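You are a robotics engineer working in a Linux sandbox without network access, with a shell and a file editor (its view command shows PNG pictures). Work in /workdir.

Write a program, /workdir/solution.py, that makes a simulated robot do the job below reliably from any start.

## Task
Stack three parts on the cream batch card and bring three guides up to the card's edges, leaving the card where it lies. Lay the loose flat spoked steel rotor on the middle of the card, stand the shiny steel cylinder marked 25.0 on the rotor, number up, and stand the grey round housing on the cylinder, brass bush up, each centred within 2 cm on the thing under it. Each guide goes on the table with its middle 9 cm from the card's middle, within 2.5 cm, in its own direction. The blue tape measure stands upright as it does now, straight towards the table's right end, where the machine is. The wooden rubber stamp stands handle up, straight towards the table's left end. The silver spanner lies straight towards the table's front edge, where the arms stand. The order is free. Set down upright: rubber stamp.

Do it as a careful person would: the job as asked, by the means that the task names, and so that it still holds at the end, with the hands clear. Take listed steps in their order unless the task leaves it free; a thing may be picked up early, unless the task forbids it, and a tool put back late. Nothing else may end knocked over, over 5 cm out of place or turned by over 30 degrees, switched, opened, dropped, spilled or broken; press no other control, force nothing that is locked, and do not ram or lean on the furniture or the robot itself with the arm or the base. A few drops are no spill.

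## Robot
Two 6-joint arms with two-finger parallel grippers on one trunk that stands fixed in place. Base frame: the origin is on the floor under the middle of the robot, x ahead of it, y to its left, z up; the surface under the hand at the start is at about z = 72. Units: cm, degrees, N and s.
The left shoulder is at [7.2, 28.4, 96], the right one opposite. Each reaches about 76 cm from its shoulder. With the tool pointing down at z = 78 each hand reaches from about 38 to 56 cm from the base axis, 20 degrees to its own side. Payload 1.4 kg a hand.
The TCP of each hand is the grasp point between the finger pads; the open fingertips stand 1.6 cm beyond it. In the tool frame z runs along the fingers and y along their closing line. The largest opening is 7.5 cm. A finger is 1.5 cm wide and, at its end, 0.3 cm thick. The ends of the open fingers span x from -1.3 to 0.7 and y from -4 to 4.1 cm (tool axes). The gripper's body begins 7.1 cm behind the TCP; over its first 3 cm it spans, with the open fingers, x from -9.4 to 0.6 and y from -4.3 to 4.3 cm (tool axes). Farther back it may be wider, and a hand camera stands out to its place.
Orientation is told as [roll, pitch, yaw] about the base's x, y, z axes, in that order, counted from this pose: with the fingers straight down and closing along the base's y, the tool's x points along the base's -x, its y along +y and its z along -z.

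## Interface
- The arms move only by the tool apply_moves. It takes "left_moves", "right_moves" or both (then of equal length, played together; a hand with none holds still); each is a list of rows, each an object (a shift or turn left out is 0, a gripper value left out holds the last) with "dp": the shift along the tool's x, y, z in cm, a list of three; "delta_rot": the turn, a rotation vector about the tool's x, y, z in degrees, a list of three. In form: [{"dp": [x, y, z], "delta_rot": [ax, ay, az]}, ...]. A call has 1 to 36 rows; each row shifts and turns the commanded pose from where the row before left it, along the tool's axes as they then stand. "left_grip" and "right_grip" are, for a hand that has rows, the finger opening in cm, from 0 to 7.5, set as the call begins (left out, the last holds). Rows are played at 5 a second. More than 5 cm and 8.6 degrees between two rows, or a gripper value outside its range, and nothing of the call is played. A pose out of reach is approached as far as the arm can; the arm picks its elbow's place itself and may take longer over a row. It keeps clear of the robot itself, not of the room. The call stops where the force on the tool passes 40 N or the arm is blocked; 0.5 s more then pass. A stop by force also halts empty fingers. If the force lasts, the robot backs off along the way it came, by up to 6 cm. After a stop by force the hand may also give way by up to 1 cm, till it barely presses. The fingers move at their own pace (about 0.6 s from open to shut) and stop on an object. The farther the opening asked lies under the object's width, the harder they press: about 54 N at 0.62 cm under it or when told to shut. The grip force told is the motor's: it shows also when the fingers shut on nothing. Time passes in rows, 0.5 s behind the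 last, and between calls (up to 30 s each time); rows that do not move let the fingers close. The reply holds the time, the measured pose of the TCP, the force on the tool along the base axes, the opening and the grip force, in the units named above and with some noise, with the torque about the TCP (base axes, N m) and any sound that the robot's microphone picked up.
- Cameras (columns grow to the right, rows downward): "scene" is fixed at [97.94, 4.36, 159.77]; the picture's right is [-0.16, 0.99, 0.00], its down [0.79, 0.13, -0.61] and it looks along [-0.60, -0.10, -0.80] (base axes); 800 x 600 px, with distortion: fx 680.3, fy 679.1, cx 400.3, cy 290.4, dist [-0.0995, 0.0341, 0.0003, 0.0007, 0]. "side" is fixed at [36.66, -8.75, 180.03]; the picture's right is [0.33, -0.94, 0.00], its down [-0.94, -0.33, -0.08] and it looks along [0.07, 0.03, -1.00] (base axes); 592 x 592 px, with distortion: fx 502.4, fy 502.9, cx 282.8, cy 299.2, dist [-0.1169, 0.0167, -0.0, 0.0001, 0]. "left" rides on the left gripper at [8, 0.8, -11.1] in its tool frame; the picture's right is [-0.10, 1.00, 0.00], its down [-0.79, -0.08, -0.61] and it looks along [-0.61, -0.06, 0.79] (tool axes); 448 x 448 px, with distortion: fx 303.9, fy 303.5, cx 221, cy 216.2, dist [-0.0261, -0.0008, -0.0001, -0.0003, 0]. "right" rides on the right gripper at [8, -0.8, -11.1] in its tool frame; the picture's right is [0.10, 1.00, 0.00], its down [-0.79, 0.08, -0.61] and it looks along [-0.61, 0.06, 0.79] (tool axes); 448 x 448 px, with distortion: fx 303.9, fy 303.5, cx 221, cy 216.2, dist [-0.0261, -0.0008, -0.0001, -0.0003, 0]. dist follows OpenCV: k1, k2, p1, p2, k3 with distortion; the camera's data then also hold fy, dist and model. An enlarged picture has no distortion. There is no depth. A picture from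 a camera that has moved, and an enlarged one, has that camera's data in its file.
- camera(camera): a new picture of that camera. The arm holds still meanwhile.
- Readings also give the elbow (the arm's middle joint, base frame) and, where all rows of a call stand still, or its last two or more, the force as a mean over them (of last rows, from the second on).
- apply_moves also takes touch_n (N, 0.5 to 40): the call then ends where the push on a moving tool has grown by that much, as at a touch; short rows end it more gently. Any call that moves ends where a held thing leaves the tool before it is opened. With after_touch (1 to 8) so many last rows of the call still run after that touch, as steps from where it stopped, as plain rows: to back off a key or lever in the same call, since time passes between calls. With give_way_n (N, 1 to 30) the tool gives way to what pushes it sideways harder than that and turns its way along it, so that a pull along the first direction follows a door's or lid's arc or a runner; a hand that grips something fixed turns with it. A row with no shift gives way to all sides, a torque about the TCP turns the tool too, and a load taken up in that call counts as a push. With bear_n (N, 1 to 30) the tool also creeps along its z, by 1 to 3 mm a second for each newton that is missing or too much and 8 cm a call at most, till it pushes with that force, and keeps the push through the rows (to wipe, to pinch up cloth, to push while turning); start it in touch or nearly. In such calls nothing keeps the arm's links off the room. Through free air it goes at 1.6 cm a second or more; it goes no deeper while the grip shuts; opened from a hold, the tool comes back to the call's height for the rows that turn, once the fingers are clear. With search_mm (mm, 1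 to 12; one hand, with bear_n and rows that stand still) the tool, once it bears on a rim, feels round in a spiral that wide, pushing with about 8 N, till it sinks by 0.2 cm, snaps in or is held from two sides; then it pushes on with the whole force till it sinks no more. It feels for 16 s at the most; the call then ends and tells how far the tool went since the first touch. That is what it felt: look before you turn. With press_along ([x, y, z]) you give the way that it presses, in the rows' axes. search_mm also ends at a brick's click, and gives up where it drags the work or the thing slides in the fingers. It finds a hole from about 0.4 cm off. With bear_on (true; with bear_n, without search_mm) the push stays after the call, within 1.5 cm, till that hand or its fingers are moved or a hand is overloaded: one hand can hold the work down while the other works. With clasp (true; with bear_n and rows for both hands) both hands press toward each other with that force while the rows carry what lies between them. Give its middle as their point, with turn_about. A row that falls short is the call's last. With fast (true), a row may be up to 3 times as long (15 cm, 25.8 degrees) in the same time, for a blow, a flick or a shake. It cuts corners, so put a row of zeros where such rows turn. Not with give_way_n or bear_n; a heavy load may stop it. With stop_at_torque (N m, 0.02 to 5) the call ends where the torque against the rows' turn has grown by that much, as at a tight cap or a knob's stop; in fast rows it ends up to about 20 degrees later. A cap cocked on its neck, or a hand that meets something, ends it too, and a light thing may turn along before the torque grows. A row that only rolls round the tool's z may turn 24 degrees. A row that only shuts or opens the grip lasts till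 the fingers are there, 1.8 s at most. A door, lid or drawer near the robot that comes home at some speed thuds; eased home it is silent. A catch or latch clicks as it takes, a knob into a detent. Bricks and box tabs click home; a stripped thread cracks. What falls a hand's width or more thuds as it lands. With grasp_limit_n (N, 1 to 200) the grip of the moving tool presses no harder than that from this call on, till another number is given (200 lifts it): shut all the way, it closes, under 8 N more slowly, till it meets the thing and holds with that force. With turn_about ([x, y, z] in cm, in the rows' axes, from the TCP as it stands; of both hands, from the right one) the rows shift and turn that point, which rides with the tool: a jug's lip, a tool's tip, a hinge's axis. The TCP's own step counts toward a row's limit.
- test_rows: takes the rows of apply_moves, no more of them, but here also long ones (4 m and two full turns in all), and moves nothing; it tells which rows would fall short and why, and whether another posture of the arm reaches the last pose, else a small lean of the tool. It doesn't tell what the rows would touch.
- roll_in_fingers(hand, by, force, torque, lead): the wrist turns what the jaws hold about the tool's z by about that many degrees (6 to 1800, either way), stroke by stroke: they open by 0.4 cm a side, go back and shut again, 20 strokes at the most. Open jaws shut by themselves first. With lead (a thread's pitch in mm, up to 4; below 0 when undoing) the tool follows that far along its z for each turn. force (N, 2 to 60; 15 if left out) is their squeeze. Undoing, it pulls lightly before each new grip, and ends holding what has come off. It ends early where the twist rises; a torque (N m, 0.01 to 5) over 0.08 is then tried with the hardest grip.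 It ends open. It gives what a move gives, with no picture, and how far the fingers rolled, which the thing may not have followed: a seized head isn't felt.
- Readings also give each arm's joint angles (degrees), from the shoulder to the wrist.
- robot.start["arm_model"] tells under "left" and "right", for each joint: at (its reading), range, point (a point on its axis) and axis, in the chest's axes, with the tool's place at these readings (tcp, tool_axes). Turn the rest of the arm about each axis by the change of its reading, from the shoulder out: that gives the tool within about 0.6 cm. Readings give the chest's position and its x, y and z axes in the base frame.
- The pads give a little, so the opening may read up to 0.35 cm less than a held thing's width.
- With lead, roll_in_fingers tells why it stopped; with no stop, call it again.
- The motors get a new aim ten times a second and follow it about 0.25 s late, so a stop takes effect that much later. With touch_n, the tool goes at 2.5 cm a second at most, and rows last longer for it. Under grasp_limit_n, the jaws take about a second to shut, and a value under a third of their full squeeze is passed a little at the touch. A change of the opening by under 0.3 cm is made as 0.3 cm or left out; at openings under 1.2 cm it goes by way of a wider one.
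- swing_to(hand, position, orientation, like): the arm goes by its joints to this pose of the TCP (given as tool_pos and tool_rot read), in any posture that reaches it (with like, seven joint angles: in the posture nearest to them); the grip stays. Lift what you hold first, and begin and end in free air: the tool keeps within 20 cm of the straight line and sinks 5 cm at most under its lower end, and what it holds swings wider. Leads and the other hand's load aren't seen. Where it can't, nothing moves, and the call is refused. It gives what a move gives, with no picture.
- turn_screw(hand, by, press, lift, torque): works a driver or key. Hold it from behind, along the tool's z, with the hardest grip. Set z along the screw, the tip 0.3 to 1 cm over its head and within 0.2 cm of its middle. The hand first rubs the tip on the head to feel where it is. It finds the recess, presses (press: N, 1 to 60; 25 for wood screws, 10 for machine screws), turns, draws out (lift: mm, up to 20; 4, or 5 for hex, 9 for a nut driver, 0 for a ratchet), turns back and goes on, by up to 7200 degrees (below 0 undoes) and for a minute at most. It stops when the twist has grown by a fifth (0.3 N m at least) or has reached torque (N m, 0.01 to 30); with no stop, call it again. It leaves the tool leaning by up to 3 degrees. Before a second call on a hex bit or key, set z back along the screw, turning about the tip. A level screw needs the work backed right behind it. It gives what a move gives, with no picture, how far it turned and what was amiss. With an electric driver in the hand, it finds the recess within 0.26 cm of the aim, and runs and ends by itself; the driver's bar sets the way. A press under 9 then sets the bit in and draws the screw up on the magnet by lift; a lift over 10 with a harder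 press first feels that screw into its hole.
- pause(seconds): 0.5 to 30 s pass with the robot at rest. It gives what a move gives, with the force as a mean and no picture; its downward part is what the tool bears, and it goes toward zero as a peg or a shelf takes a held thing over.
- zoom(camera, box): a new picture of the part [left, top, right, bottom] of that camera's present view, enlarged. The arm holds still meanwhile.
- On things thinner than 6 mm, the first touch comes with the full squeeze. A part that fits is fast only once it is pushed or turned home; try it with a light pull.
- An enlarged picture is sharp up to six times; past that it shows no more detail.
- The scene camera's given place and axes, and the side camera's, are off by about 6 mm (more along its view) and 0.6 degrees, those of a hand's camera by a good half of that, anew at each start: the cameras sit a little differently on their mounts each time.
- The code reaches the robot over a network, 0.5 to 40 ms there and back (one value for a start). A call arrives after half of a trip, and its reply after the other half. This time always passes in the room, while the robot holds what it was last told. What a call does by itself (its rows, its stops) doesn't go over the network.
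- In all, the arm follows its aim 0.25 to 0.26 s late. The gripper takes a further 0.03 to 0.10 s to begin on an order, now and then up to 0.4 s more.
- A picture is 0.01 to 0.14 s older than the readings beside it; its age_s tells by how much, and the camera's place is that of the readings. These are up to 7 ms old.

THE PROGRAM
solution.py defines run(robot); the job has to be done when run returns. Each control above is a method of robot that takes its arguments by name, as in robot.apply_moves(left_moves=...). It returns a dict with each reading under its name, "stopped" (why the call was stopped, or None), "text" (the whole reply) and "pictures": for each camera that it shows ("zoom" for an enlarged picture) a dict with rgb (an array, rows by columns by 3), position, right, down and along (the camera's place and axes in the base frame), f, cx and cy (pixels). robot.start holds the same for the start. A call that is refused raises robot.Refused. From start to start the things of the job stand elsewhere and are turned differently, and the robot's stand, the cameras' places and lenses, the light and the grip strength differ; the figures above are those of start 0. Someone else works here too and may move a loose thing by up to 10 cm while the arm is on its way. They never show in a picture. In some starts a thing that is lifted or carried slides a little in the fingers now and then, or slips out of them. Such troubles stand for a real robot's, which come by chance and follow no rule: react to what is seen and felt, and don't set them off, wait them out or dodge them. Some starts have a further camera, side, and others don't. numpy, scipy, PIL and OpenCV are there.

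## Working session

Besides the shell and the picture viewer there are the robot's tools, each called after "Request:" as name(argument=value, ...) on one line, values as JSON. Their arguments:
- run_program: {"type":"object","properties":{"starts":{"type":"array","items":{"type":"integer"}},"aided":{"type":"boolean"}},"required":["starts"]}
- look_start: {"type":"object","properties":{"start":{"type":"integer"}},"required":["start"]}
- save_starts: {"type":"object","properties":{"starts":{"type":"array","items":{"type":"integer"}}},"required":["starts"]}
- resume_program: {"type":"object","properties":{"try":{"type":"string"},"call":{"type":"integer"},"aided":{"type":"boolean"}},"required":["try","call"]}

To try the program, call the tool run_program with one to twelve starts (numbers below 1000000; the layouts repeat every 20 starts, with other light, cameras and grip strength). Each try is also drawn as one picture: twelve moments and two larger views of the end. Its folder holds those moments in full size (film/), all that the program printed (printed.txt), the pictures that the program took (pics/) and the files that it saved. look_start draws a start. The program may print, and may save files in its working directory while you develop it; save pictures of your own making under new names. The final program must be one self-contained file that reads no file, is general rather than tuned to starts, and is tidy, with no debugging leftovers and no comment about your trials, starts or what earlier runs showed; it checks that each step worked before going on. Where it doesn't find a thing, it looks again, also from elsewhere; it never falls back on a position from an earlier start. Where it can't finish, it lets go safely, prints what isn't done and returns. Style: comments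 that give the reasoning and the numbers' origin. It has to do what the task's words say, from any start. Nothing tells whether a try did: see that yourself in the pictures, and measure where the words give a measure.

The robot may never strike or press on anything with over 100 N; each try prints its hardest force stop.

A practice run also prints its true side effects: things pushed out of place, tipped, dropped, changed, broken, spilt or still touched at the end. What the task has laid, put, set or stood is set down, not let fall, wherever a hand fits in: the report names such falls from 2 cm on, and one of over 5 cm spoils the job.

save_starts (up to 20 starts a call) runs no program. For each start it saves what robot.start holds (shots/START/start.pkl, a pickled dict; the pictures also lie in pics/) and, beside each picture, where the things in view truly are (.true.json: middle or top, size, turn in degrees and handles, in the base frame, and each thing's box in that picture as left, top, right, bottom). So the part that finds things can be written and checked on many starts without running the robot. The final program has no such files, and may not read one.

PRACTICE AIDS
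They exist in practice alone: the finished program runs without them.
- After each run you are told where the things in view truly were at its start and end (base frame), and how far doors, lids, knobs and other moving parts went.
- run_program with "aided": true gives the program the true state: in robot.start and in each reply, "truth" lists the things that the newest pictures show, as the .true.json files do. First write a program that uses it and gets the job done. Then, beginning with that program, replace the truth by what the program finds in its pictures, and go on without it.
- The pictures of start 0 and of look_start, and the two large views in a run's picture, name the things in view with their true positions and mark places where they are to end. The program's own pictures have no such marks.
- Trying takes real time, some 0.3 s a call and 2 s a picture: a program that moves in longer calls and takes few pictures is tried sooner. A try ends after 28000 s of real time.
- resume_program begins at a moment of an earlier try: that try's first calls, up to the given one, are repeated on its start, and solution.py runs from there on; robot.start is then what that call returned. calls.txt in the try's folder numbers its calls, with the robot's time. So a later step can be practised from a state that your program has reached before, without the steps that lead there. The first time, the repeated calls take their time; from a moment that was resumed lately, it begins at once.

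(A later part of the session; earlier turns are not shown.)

View /workdir/dev/a.png

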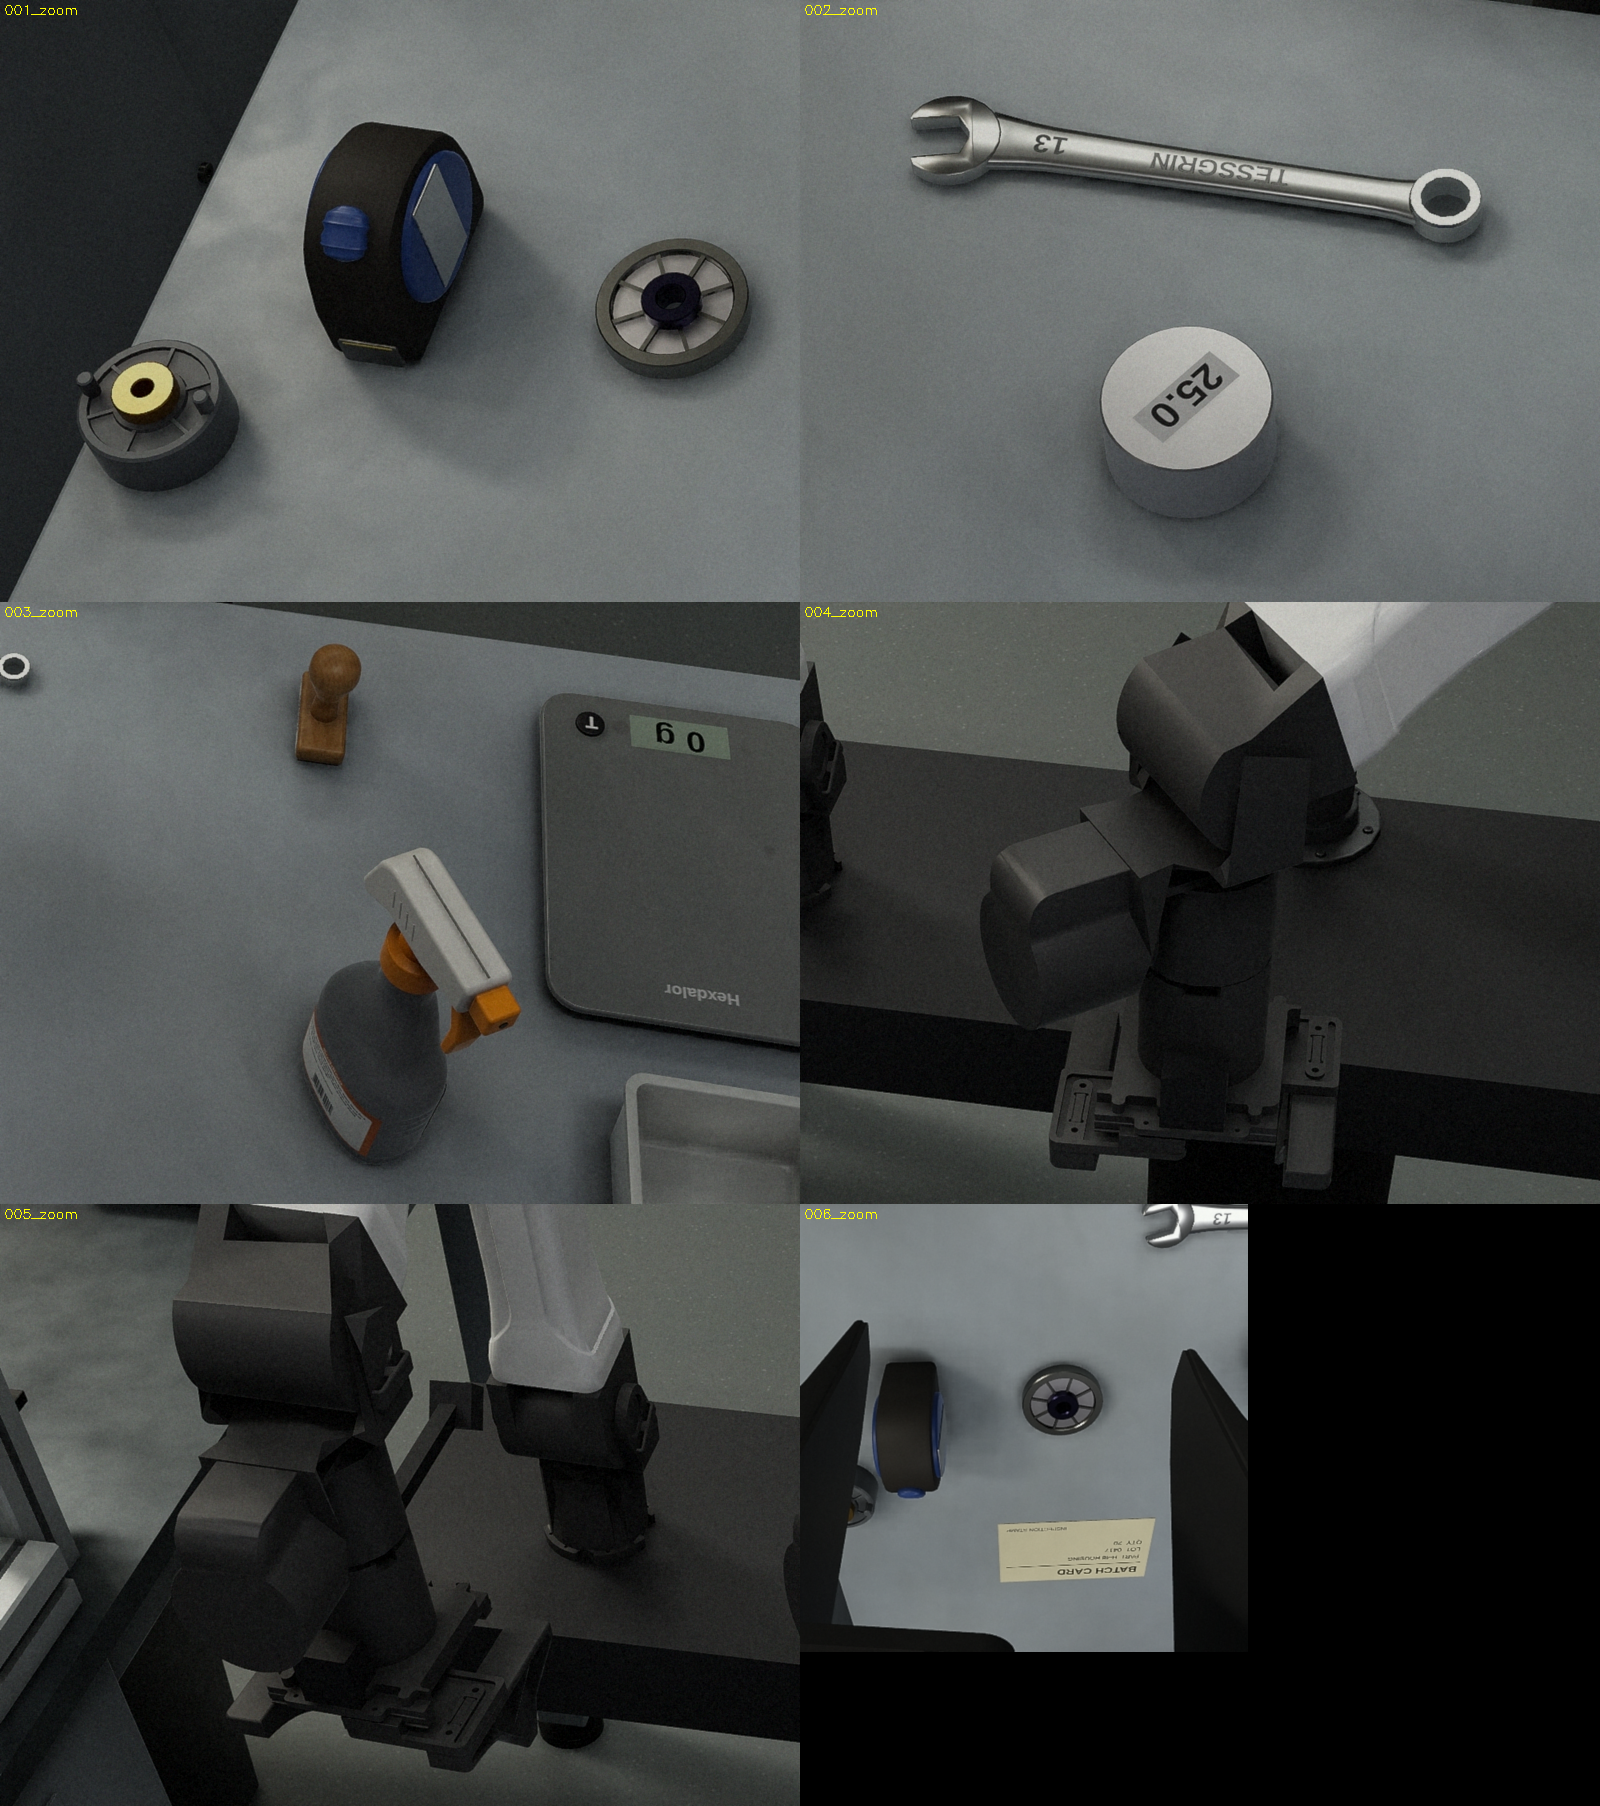

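```bash
cd /workdir; cat > dev/lib0.py <<'E'
import time, pickle, numpy as np, cv2
from scipy.spatial.transform import Rotation as Rot
R0=np.diag([-1.,1.,-1.])
def unit(v): v=np.asarray(v,float); return v/np.linalg.norm(v)
def rot(axis,deg): return Rot.from_rotvec(unit(axis)*np.radians(deg)).as_matrix()
def read_pose(r,h): return np.array(r[h+'_tool_pos'],float), Rot.from_euler('xyz',r[h+'_tool_rot'],degrees=True).as_matrix()@R0
def tool_R(head,tilt,roll=0):
    return rot([0,0,1],head)@rot([0,1,0],-tilt)@R0@rot([0,0,1],roll)
class Cam:
    def __init__(s,p):
        s.pos=np.array(p['position'],float); R=np.array([p['right'],p['down'],p['along']],float)
        u,_,vt=np.linalg.svd(R); s.R=u@vt
        s.f=p['f']; s.fy=p.get('fy',p['f']); s.cx=p['cx']; s.cy=p['cy']; s.dist=np.array(p.get('dist',np.zeros(5)),float)
        s.rgb=p.get('rgb')
    def project(s,P):
        q=(np.asarray(P,float)-s.pos)@s.R.T
        x=q[...,0]/q[...,2]; y=q[...,1]/q[...,2]; k1,k2,p1,p2,k3=s.dist
        r2=x*x+y*y; g=1+r2*(k1+r2*(k2+r2*k3))
        xd=x*g+2*p1*x*y+p2*(r2+2*x*x); yd=y*g+p1*(r2+2*y*y)+2*p2*x*y
        return np.stack([s.f*xd+s.cx,s.fy*yd+s.cy],-1)
    def ray(s,uv):
        uv=np.asarray(uv,float); K=np.array([[s.f,0,s.cx],[0,s.fy,s.cy],[0,0,1]])
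        n=cv2.undistortPoints(uv.reshape(-1,1,2),K,s.dist).reshape(uv.shape)
        return np.concatenate([n,np.ones(n.shape[:-1]+(1,))],-1)@s.R
    def onplane(s,uv,z):
        d=s.ray(uv); return s.pos+d*((z-s.pos[2])/d[...,2])[...,None]
class Arm:
    def __init__(s,robot,h):
        s.robot=robot; s.h=h; s.r=robot.start; s.p,s.R=read_pose(s.r,h); s.cp,s.cR=s.p.copy(),R0.copy(); s.log=[]
    def rows(s,way,step=4.0,ang=7.0):
        rows=[]; p,R=s.cp,s.cR
        for tp,tR in way:
            tp=np.array(tp,float); rv=Rot.from_matrix(R.T@tR).as_rotvec()
            n=int(max(1,np.ceil(np.linalg.norm(tp-p)/step),np.ceil(np.degrees(np.linalg.norm(rv))/ang)))
            d=(tp-p)/n; dR=Rot.from_rotvec(rv/n).as_matrix()
            for i in range(n):
                rows.append({'dp':(R.T@d).tolist(),'delta_rot':np.degrees(rv/n).tolist()}); R=R@dR
            p,R=tp,tR
        return rows,p,R
    def go(s,way,grip=None,step=4.0,**kw):
        rows,p,R=s.rows(way,step)
        for i in range(0,len(rows),36):
            a={s.h+'_moves':rows[i:i+36]}
            if grip is not None: a[s.h+'_grip']=grip
            s.r=s.robot.apply_moves(**a,**kw)
            if s.r['stopped']: break
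        s.p,s.R=read_pose(s.r,s.h); s.cp,s.cR=p,R
        extra=[l for l in s.r['text'].split('\n') if not l.startswith(('left_','right_','time','chest')) and 'joints allow' not in l]
        if s.r['stopped'] or extra: print('STOP',s.r['stopped'],extra)
        s.log.append(dict(cp=p,cR=R,p=s.p,R=s.R,q=s.r[s.h+'_joint angles'],F=s.r[s.h+'_force']))
        print(s.h,'cmd',p.round(2),'lag',(s.p-p).round(2),np.degrees(Rot.from_matrix(s.R@R.T).as_rotvec()).round(1),'q',s.r[s.h+'_joint angles'],'F',s.r[s.h+'_force'])
        return s.r
def zoom_at(robot,cam,P,rad):
    c=Cam(robot.start['pictures'][cam]); uv=c.project(P); r=rad*c.f/np.linalg.norm(c.pos-P)
    H,W=c.rgb.shape[:2]
    return robot.zoom(camera=cam,box=[int(max(0,uv[0]-r)),int(max(0,uv[1]-r)),int(min(W,uv[0]+r)),int(min(H,uv[1]+r))])['pictures']['zoom']
E
cat > dev/p_shape.py <<'E'
def run(robot):
    L=Arm(robot,'left'); A=Arm(robot,'right'); out=[]
    L.go([([25,30,105],R0)])
    c=Cam(robot.start['pictures']['side']); print(c.pos)
    for grip,roll in ((7.5,0),(7.5,90),(0,90),(0,0),(3.0,0)):
        P=np.array([66,-8,95.])
        head=20
        mid=P-10*tool_R(head,90)[:,2]
        v=unit(c.pos-mid)
        z=unit(np.cross(np.cross(v,tool_R(head,90)[:,2]),v)); x=-v; R=np.stack([x,np.cross(z,x),z],1)@rot([0,0,1],roll)
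        A.go([(P,R)],grip=grip)
        A.go([(P,R)]*3)
        out.append(dict(p=A.p,R=A.R,grip=grip,roll=roll,side=zoom_at(robot,'side',mid,22),scene=zoom_at(robot,'scene',mid,22),hand=robot.camera(camera='right')['pictures']['right']))
    pickle.dump(out,open('shape.pkl','wb'))
E
cat dev/lib0.py dev/p_shape.py > solution.py
```

```text
(no output)
```

Request:
run_program(starts=[3])

```text
start 3: the program ran to its end; ended at 19 s after 26 calls; force stops 0; side effects: none; picture: runs/003_start3/film.png
truly, at the start (base frame, cm): rotor middle [45.6, -10.4, 72.6], turned 132.0 degrees; batch card middle [66.3, -7.3, 72.0], turned -90.0 degrees; setting master middle [36.7, -0.7, 73.2], turned -141.0 degrees; tall housing middle [60.0, -32.5, 73.5], turned -90.0 degrees; tape measure middle [51.9, -28.4, 75.3], turned 0.0 degrees; stores table top [52.0, 5.0, 72.0], turned -90.0 degrees; rubber stamp middle [59.8, 13.7, 75.9], turned 0.0 degrees; spanner middle [33.8, -18.8, 72.4], turned -90.0 degrees; brass bush middle [60.0, -32.5, 74.3], turned -90.0 degrees; parts scale tare button middle [39.4, 40.0, 73.9], slid to -0.0 (shut 0.0, open 0.2)
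truly, at the end (base frame, cm): rotor middle [45.6, -10.4, 72.6], turned 132.0 degrees; batch card middle [66.3, -7.3, 72.0], turned -90.0 degrees; setting master middle [36.7, -0.7, 73.2], turned -141.0 degrees; tall housing middle [60.0, -32.5, 73.5], turned -90.0 degrees; tape measure middle [51.9, -28.4, 75.3], turned 0.0 degrees; stores table top [52.0, 5.0, 72.0], turned -90.0 degrees; rubber stamp middle [59.8, 13.7, 75.9], turned 0.0 degrees; spanner middle [33.8, -18.8, 72.4], turned -90.0 degrees; brass bush middle [60.0, -32.5, 74.3], turned -90.0 degrees; rotor middle [91.8, -5.0, 73.0], turned -40.0 degrees; bin middle [95.0, 1.0, 80.0], turned -90.0 degrees; rotor middle [91.8, 1.0, 73.0], turned -65.0 degrees; parts scale tare button middle [39.4, 40.0, 73.9], slid to -0.0 (shut 0.0, open 0.2); rotor middle [91.8, 7.0, 73.0], turned -90.0 degrees; machine cleaner bottle trigger middle [68.7, 28.9, 90.0], turned to -0.0 degrees (shut 0.0, open 20.0); machine cleaner bottle middle [66.0, 27.4, 83.2], turned -150.0 degrees
truly, parts that move: parts scale tare button slides from 0 (shut) to 2 (open) mm: -0 at the start, -0 to -0 on the way, -0 at the end; machine cleaner bottle trigger turns from 0 (shut) to 20 (open) degrees: -0 at the start, -0 to -0 on the way, -0 at the end
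STOP None ['left hand out of reach, approached as far as the arm can: row 8 (row 8: joint 4 at its end (1 is at the shoulder); short by 3.4 cm and 0.0 degrees)']
left cmd [ 25.  30. 105.] lag [ 0.19 -2.63 -2.04] [ 0.   0.7 -0.2] q [6.4, -5.9, 0.0, 99.1, 87.6, 89.9, 6.2] F [1.8, 0.0, 0.6]
[ 73.92   4.14 178.58]
right cmd [66. -8. 95.] lag [-0.21 -0.08  0.45] [ 0.4  0.7 -0.2] q [21.2, 39.3, 0.0, 89.3, -23.7, 92.6, -4.8] F [-9.4, -3.7, -0.3]
right cmd [66. -8. 95.] lag [-0.13 -0.11  0.5 ] [ 0.5  0.6 -0.2] q [21.1, 39.3, 0.0, 89.2, -23.7, 92.6, -4.8] F [-4.9, -1.1, 1.4]
right cmd [66. -8. 95.] lag [-0.01  0.26  0.74] [ 0.2 -0.6  0.2] q [15.7, 42.0, 0.0, 94.9, -33.1, 87.1, 83.2] F [-3.0, -0.3, 0.9]
right cmd [66. -8. 95.] lag [-0.01  0.25  0.74] [ 0.2 -0.6  0.2] q [15.7, 41.9, 0.0, 94.9, -33.1, 87.1, 83.2] F [-1.3, 1.0, 0.9]
right cmd [66. -8. 95.] lag [0.   0.21 0.72] [ 0.2 -0.6  0.3] q [15.6, 41.9, 0.0, 94.9, -33.1, 87.0, 83.2] F [-1.4, -0.2, 2.0]
right cmd [66. -8. 95.] lag [0.   0.21 0.71] [ 0.2 -0.6  0.3] q [15.6, 42.0, 0.0, 94.9, -33.1, 87.0, 83.2] F [-0.5, -0.4, 1.1]
right cmd [66. -8. 95.] lag [ 0.   -0.21 -1.13] [ 0.4  1.2 -0. ] q [20.8, 41.1, 0.0, 89.6, -25.4, 92.1, -4.7] F [-3.6, -2.2, -3.0]
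right cmd [66. -8. 95.] lag [ 0.02 -0.21 -1.08] [ 0.4  1.2 -0.1] q [20.8, 41.1, 0.0, 89.6, -25.4, 92.1, -4.7] F [-0.5, -1.6, -2.7]
right cmd [66. -8. 95.] lag [ 0.   -0.22 -1.06] [ 0.5  1.1 -0.1] q [20.8, 41.1, 0.0, 89.6, -25.4, 92.1, -4.7] F [-1.3, 0.3, -1.6]
right cmd [66. -8. 95.] lag [ 0.01 -0.21 -1.04] [0.5 1.1 0. ] q [20.8, 41.1, 0.0, 89.6, -25.4, 92.1, -4.7] F [-1.2, -0.4, -1.7]
```

```bash
cd /workdir; ls runs/003_start3; cat > dev/shape.py <<'E'
import sys; sys.path.insert(0,'dev')
from lib0 import *
D=pickle.load(open('runs/003_start3/shape.pkl','rb'))
ims=[]
for d in D[:4]:
    c=Cam(d['side']); S=22
    zz=np.arange(-30,6,1/S); aa=np.arange(-16,16,1/S)
    Z,A=np.meshgrid(zz,aa)
    if d['roll']==0: P=d['p']+Z[...,None]*d['R'][:,2]+A[...,None]*d['R'][:,1]-4*d['R'][:,0]
    else: P=d['p']+Z[...,None]*d['R'][:,2]+A[...,None]*d['R'][:,0]
    uv=c.project(P).astype(np.float32)
    im=cv2.remap(c.rgb[...,::-1].copy(),uv[...,0],uv[...,1],1)
    im=(255*(im/255.)**0.6).astype(np.uint8)
    for z in range(-30,6,2):
        u=int((z+30)*S); cv2.line(im,(u,0),(u,im.shape[0]),(0,0,255) if z==0 else (0,200,200),1); cv2.putText(im,str(z),(u+2,12),0,0.4,(0,0,255),1)
    for a in range(-16,16,2):
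        v=int((a+16)*S); cv2.line(im,(0,v),(im.shape[1],v),(0,0,255) if a==0 else (0,200,200),1); cv2.putText(im,str(a),(2,v-2),0,0.4,(0,0,255),1)
    ims.append(im)
cv2.imwrite('dev/a.png',np.vstack([np.hstack(ims[:2]),np.hstack([ims[3],ims[2]])]))
cv2.imwrite('dev/b.png',np.hstack([d['hand']['rgb'][...,::-1] for d in D[1:]]))
E
python3 dev/shape.py
```

```text
calls.txt
film
film.png
pics
printed.txt
shape.pkl
solution.py
```

View /workdir/dev/a.png

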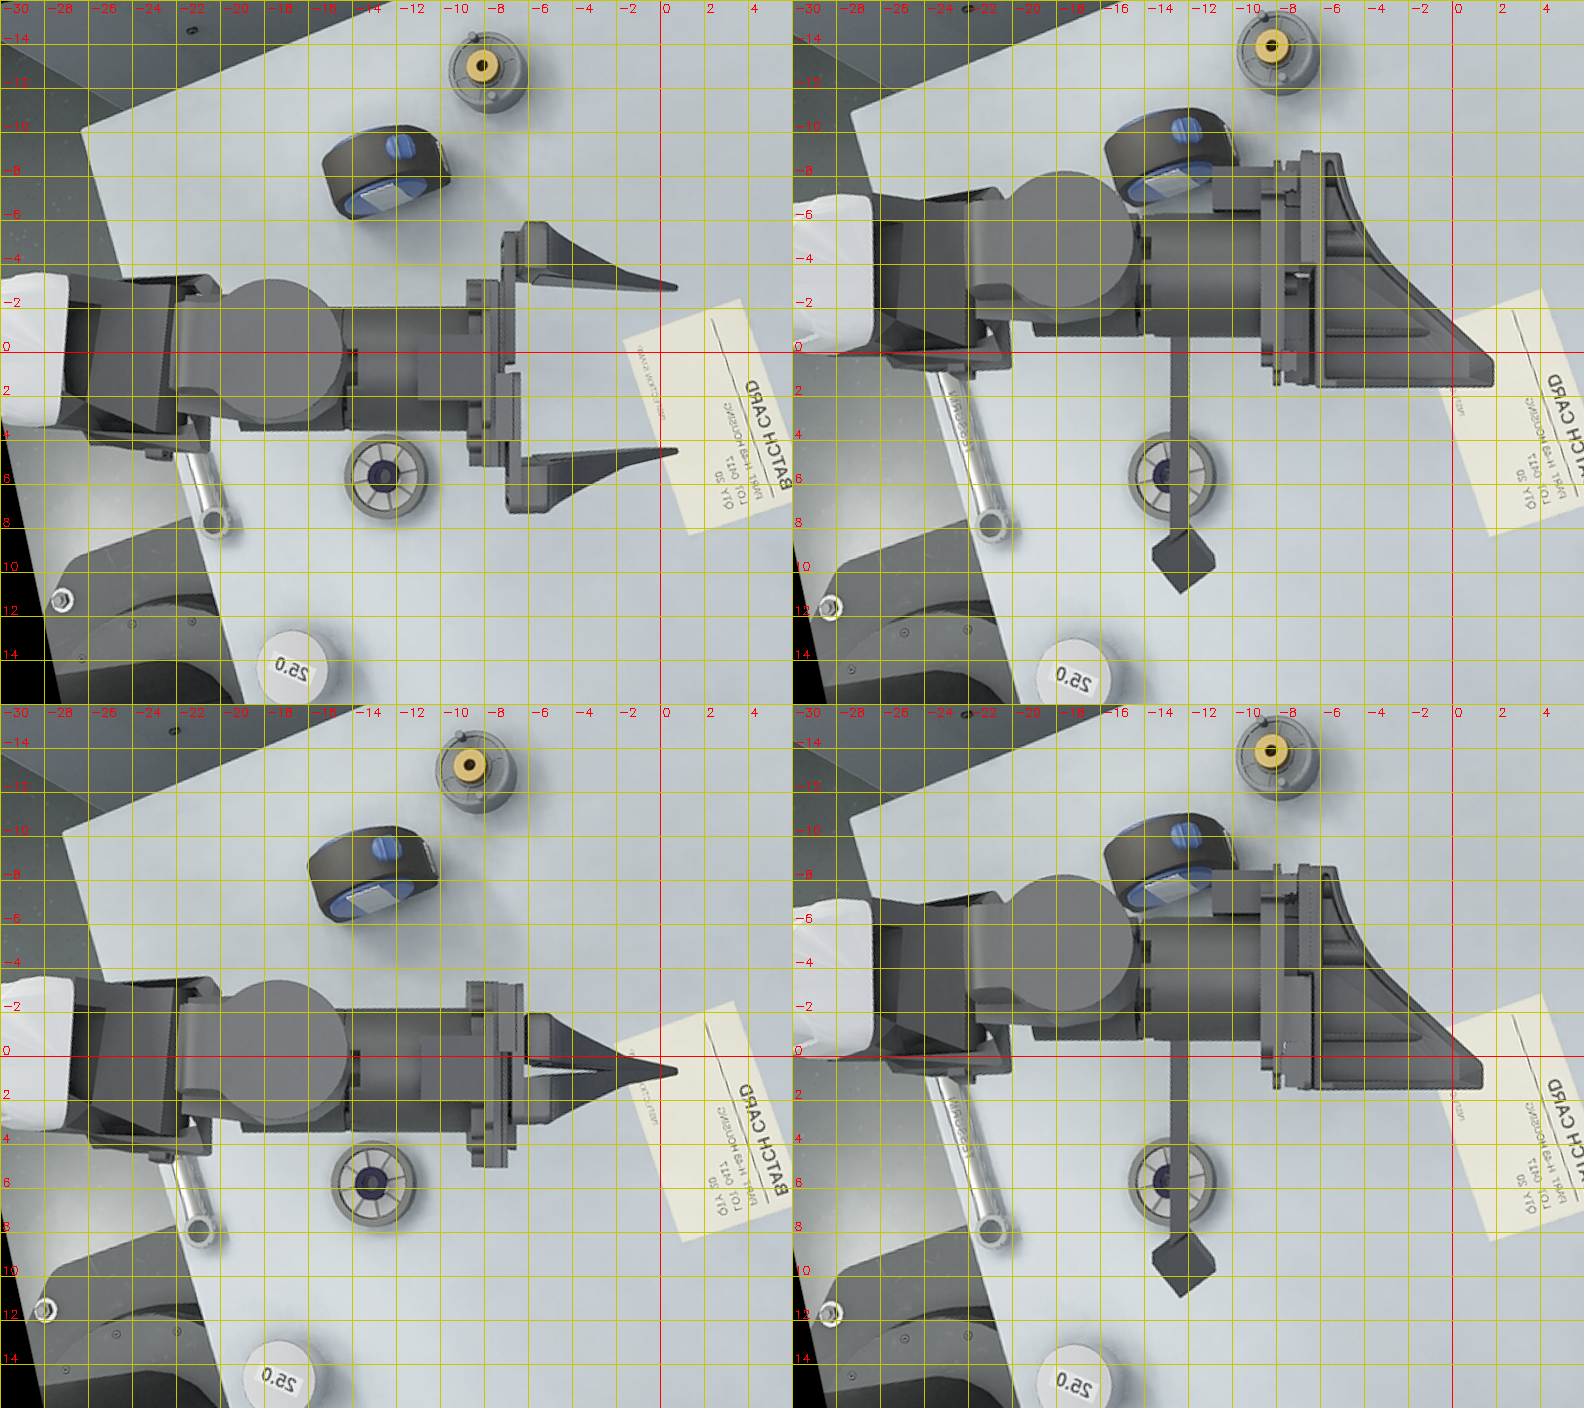

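View /workdir/dev/b.png

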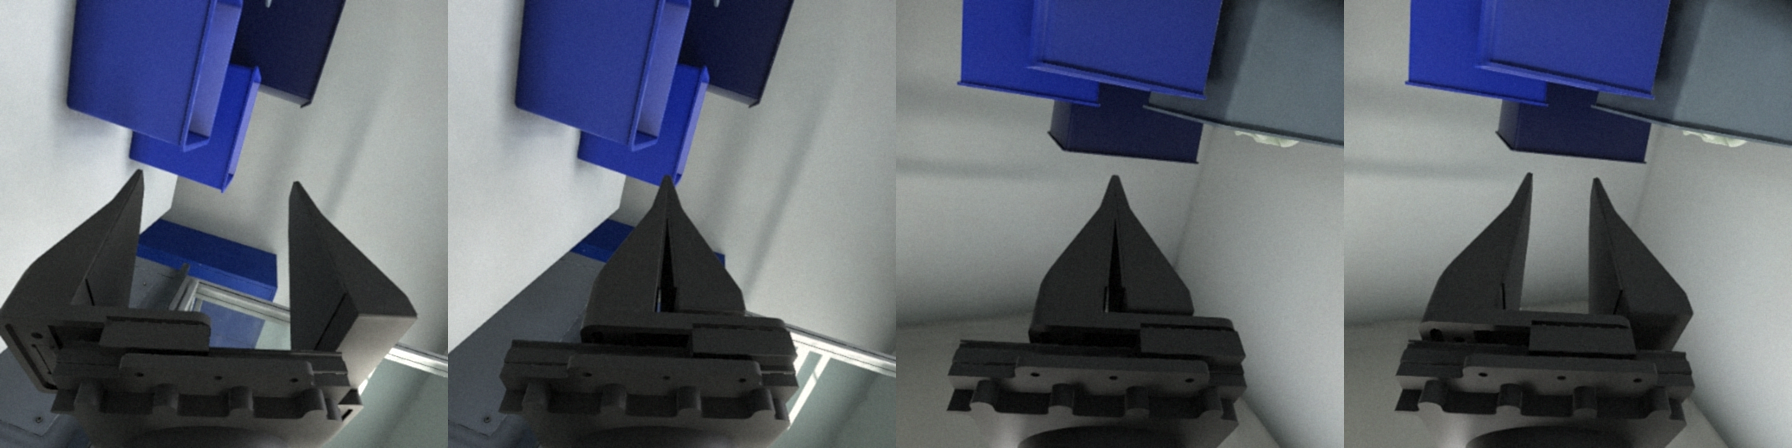

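```bash
cd /workdir; cat >> dev/lib0.py <<'E'
L1,L2,L3=26.4,25.22,7.37
WOFF=np.array([-4.40,0,-16.66])
BASE={'left':np.array([6,30,96.]),'right':np.array([6,-30,96.])}
def ik(h,p,R):
    """own angles: heading, q2, q4, q5, side, roll"""
    W=p+R@WOFF-BASE[h]; a1=np.arctan2(W[1],W[0]); e=np.array([np.cos(a1),np.sin(a1),0]); n=np.array([-e[1],e[0],0])
    z=R[:,2]; side=np.arcsin(np.clip(z@n,-1,1)); a4=np.arctan2(z@e,z[2])%(2*np.pi)
    r=W@e-2-L3*np.sin(a4); hh=W[2]-L3*np.cos(a4); d=np.hypot(r,hh)
    c=(d*d-L1*L1-L2*L2)/(2*L1*L2)
    if abs(c)>1: return None
    b=np.arccos(c); a2=np.arctan2(r,hh)-np.arctan2(L2*np.sin(b),L1+L2*np.cos(b))
    u=np.sin(a4)*e+np.cos(a4)*np.array([0,0,1.]); x0=np.cross(n,u); y0=np.cross(z,x0)
    roll=np.arctan2(R[:,0]@y0,R[:,0]@x0)
    return np.degrees([a1,a2,b,a4-a2-b,side,roll])+np.array([0,0,13.74,-13.74,0,0])
def fk(h,q):
    a1,a2,b,c,side,roll=np.array(q)-np.array([0,0,13.74,-13.74,0,0])
    Rz=rot([0,0,1],a1); s=lambda a:Rz@np.array([np.sin(np.radians(a)),0,np.cos(np.radians(a))])
    W=BASE[h]+2*s(90)+L1*s(a2)+L2*s(a2+b)+L3*s(a2+b+c)
    R=Rz@rot([0,1,0],a2+b+c)@rot([1,0,0],-side)@rot([0,0,1],roll)
    return W-R@WOFF,R
def ok(q): return q is not None and -60<q[1]<110 and 32<q[2]<165 and abs(q[3])<82 and abs(q[4])<70 and abs(q[5])<112
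E
cat > dev/t.py <<'E'
import sys; sys.path.insert(0,'dev')
from lib0 import *
for s in range(0,20,4):
    d=pickle.load(open(f'shots/{s}/start.pkl','rb'))
    for h in ('left','right'):
        p,R=read_pose(d,h); q=ik(h,p,R); print(h,q.round(1),d[h+'_joint angles'],(fk(h,q)[0]-p).round(3),np.abs(fk(h,q)[1]-R).max().round(4))
D=pickle.load(open('runs/003_start3/shape.pkl','rb'))
for d in D: print(ik('right',d['p'],d['R']).round(1))
E
python3 dev/t.py
```

```text
left [-51.3  31.7  80.2  67.7   0.3 -51.1] [51.3, 31.7, 0.0, 80.2, 67.7, 90.3, 51.1] [-0. -0. -0.] 0.0
right [ -0.5   5.7 108.8  65.3   0.4  -0.6] [-0.5, 5.7, 0.0, 108.8, 65.3, 89.6, -0.6] [0. 0. 0.] 0.0
left [-48.4  25.9  84.6  69.8   0.4 -48.3] [48.4, 25.9, 0.0, 84.7, 69.7, 90.4, 48.3] [-0. -0.  0.] 0.0
right [  3.3  -3.2 109.2  74.    0.4   3.3] [3.3, -3.2, 0.0, 109.3, 74.0, 89.6, 3.3] [0. 0. 0.] 0.0
left [-39.4  31.3  80.9  67.3  -0.5 -39.2] [39.4, 31.3, 0.0, 80.9, 67.3, 89.5, 39.2] [-0.  0.  0.] 0.0
right [14.  10.4 94.4 75.6  0.4 14. ] [14.1, 10.4, 0.0, 94.4, 75.6, 89.6, 14.0] [ 0. -0.  0.] 0.0
left [-47.1  22.9  84.6  72.1  -0.4 -46.8] [47.0, 22.9, 0.0, 84.6, 72.1, 89.6, 46.8] [ 0. -0.  0.] 0.0
right [15.7 12.8 95.1 71.6  0.4 15.7] [15.7, 12.8, 0.0, 95.1, 71.7, 89.6, 15.7] [-0. -0.  0.] 0.0
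left [-51.8  32.6  78.6  68.1   0.4 -51.6] [51.8, 32.6, 0.0, 78.7, 68.0, 90.4, 51.6] [ 0. -0.  0.] 0.0
right [-21.4  14.1  95.6  69.9  -0.5 -21.1] [-21.4, 14.2, 0.0, 95.5, 69.9, 90.5, -21.1] [-0.  0.  0.] 0.0
[ 21.1  39.4  89.1 -23.8  -2.6  -4.8]
[ 15.7  41.9  94.8 -33.    2.8  83.1]
[ 15.6  42.   94.8 -33.1   3.1  83.2]
[ 20.8  41.1  89.5 -25.3  -2.2  -4.7]
[ 20.8  41.   89.6 -25.4  -2.   -4.7]
```

```bash
cd /workdir; cat > dev/p_cal.py <<'E'
def run(robot):
    T={t['name']:t for t in robot.start['truth']}
    card=np.array(T['batch card']['centre']); rng=np.random.default_rng(int(card[0]*10))
    arms={h:Arm(robot,h) for h in ('left','right')}; out=[]
    park={'left':([27,30,101],tool_R(0,20)),'right':([27,-30,101],tool_R(0,20))}
    for h,other,n in (('right','left',26),('left','right',12)):
        arms[other].go([park[other]],grip=7.5); A=arms[h]; k=0; tries=0
        while k<n and tries<20000:
            tries+=1
            b=np.degrees(np.arctan2(*(card-BASE[h])[[1,0]]))
            R=tool_R(b+rng.uniform(-25,25),rng.uniform(-10,45),rng.choice([0,0,1])*rng.uniform(-95,95))
            camp=R@[8,0,-11.1]; along=R@unit([-0.45+rng.uniform(-.15,.15),rng.uniform(-.1,.1),0.9])
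            p=card-along*rng.uniform(20,34)-camp
            if p[2]<82.5 or p[2]+camp[2]<84 or p[1]>2 or not ok(ik(h,p,R)): continue
            if min((p+R@np.array(c))[2] for c in ([-9.4,6,-6],[-9.4,-6,-6],[0,6,-6],[0,-6,-6],[0,4,1.6],[0,-4,1.6]))<81: continue
            A.go([(p,R)]); A.go([(p,R)])
            pic=robot.camera(camera=h)['pictures'][h]
            out.append(dict(h=h,pic=pic,**A.log[-1])); k+=1
    pickle.dump(dict(T=T,out=out,start=robot.start),open('cal.pkl','wb'))
E
cat dev/lib0.py dev/p_cal.py > solution.py
```

```text
(no output)
```

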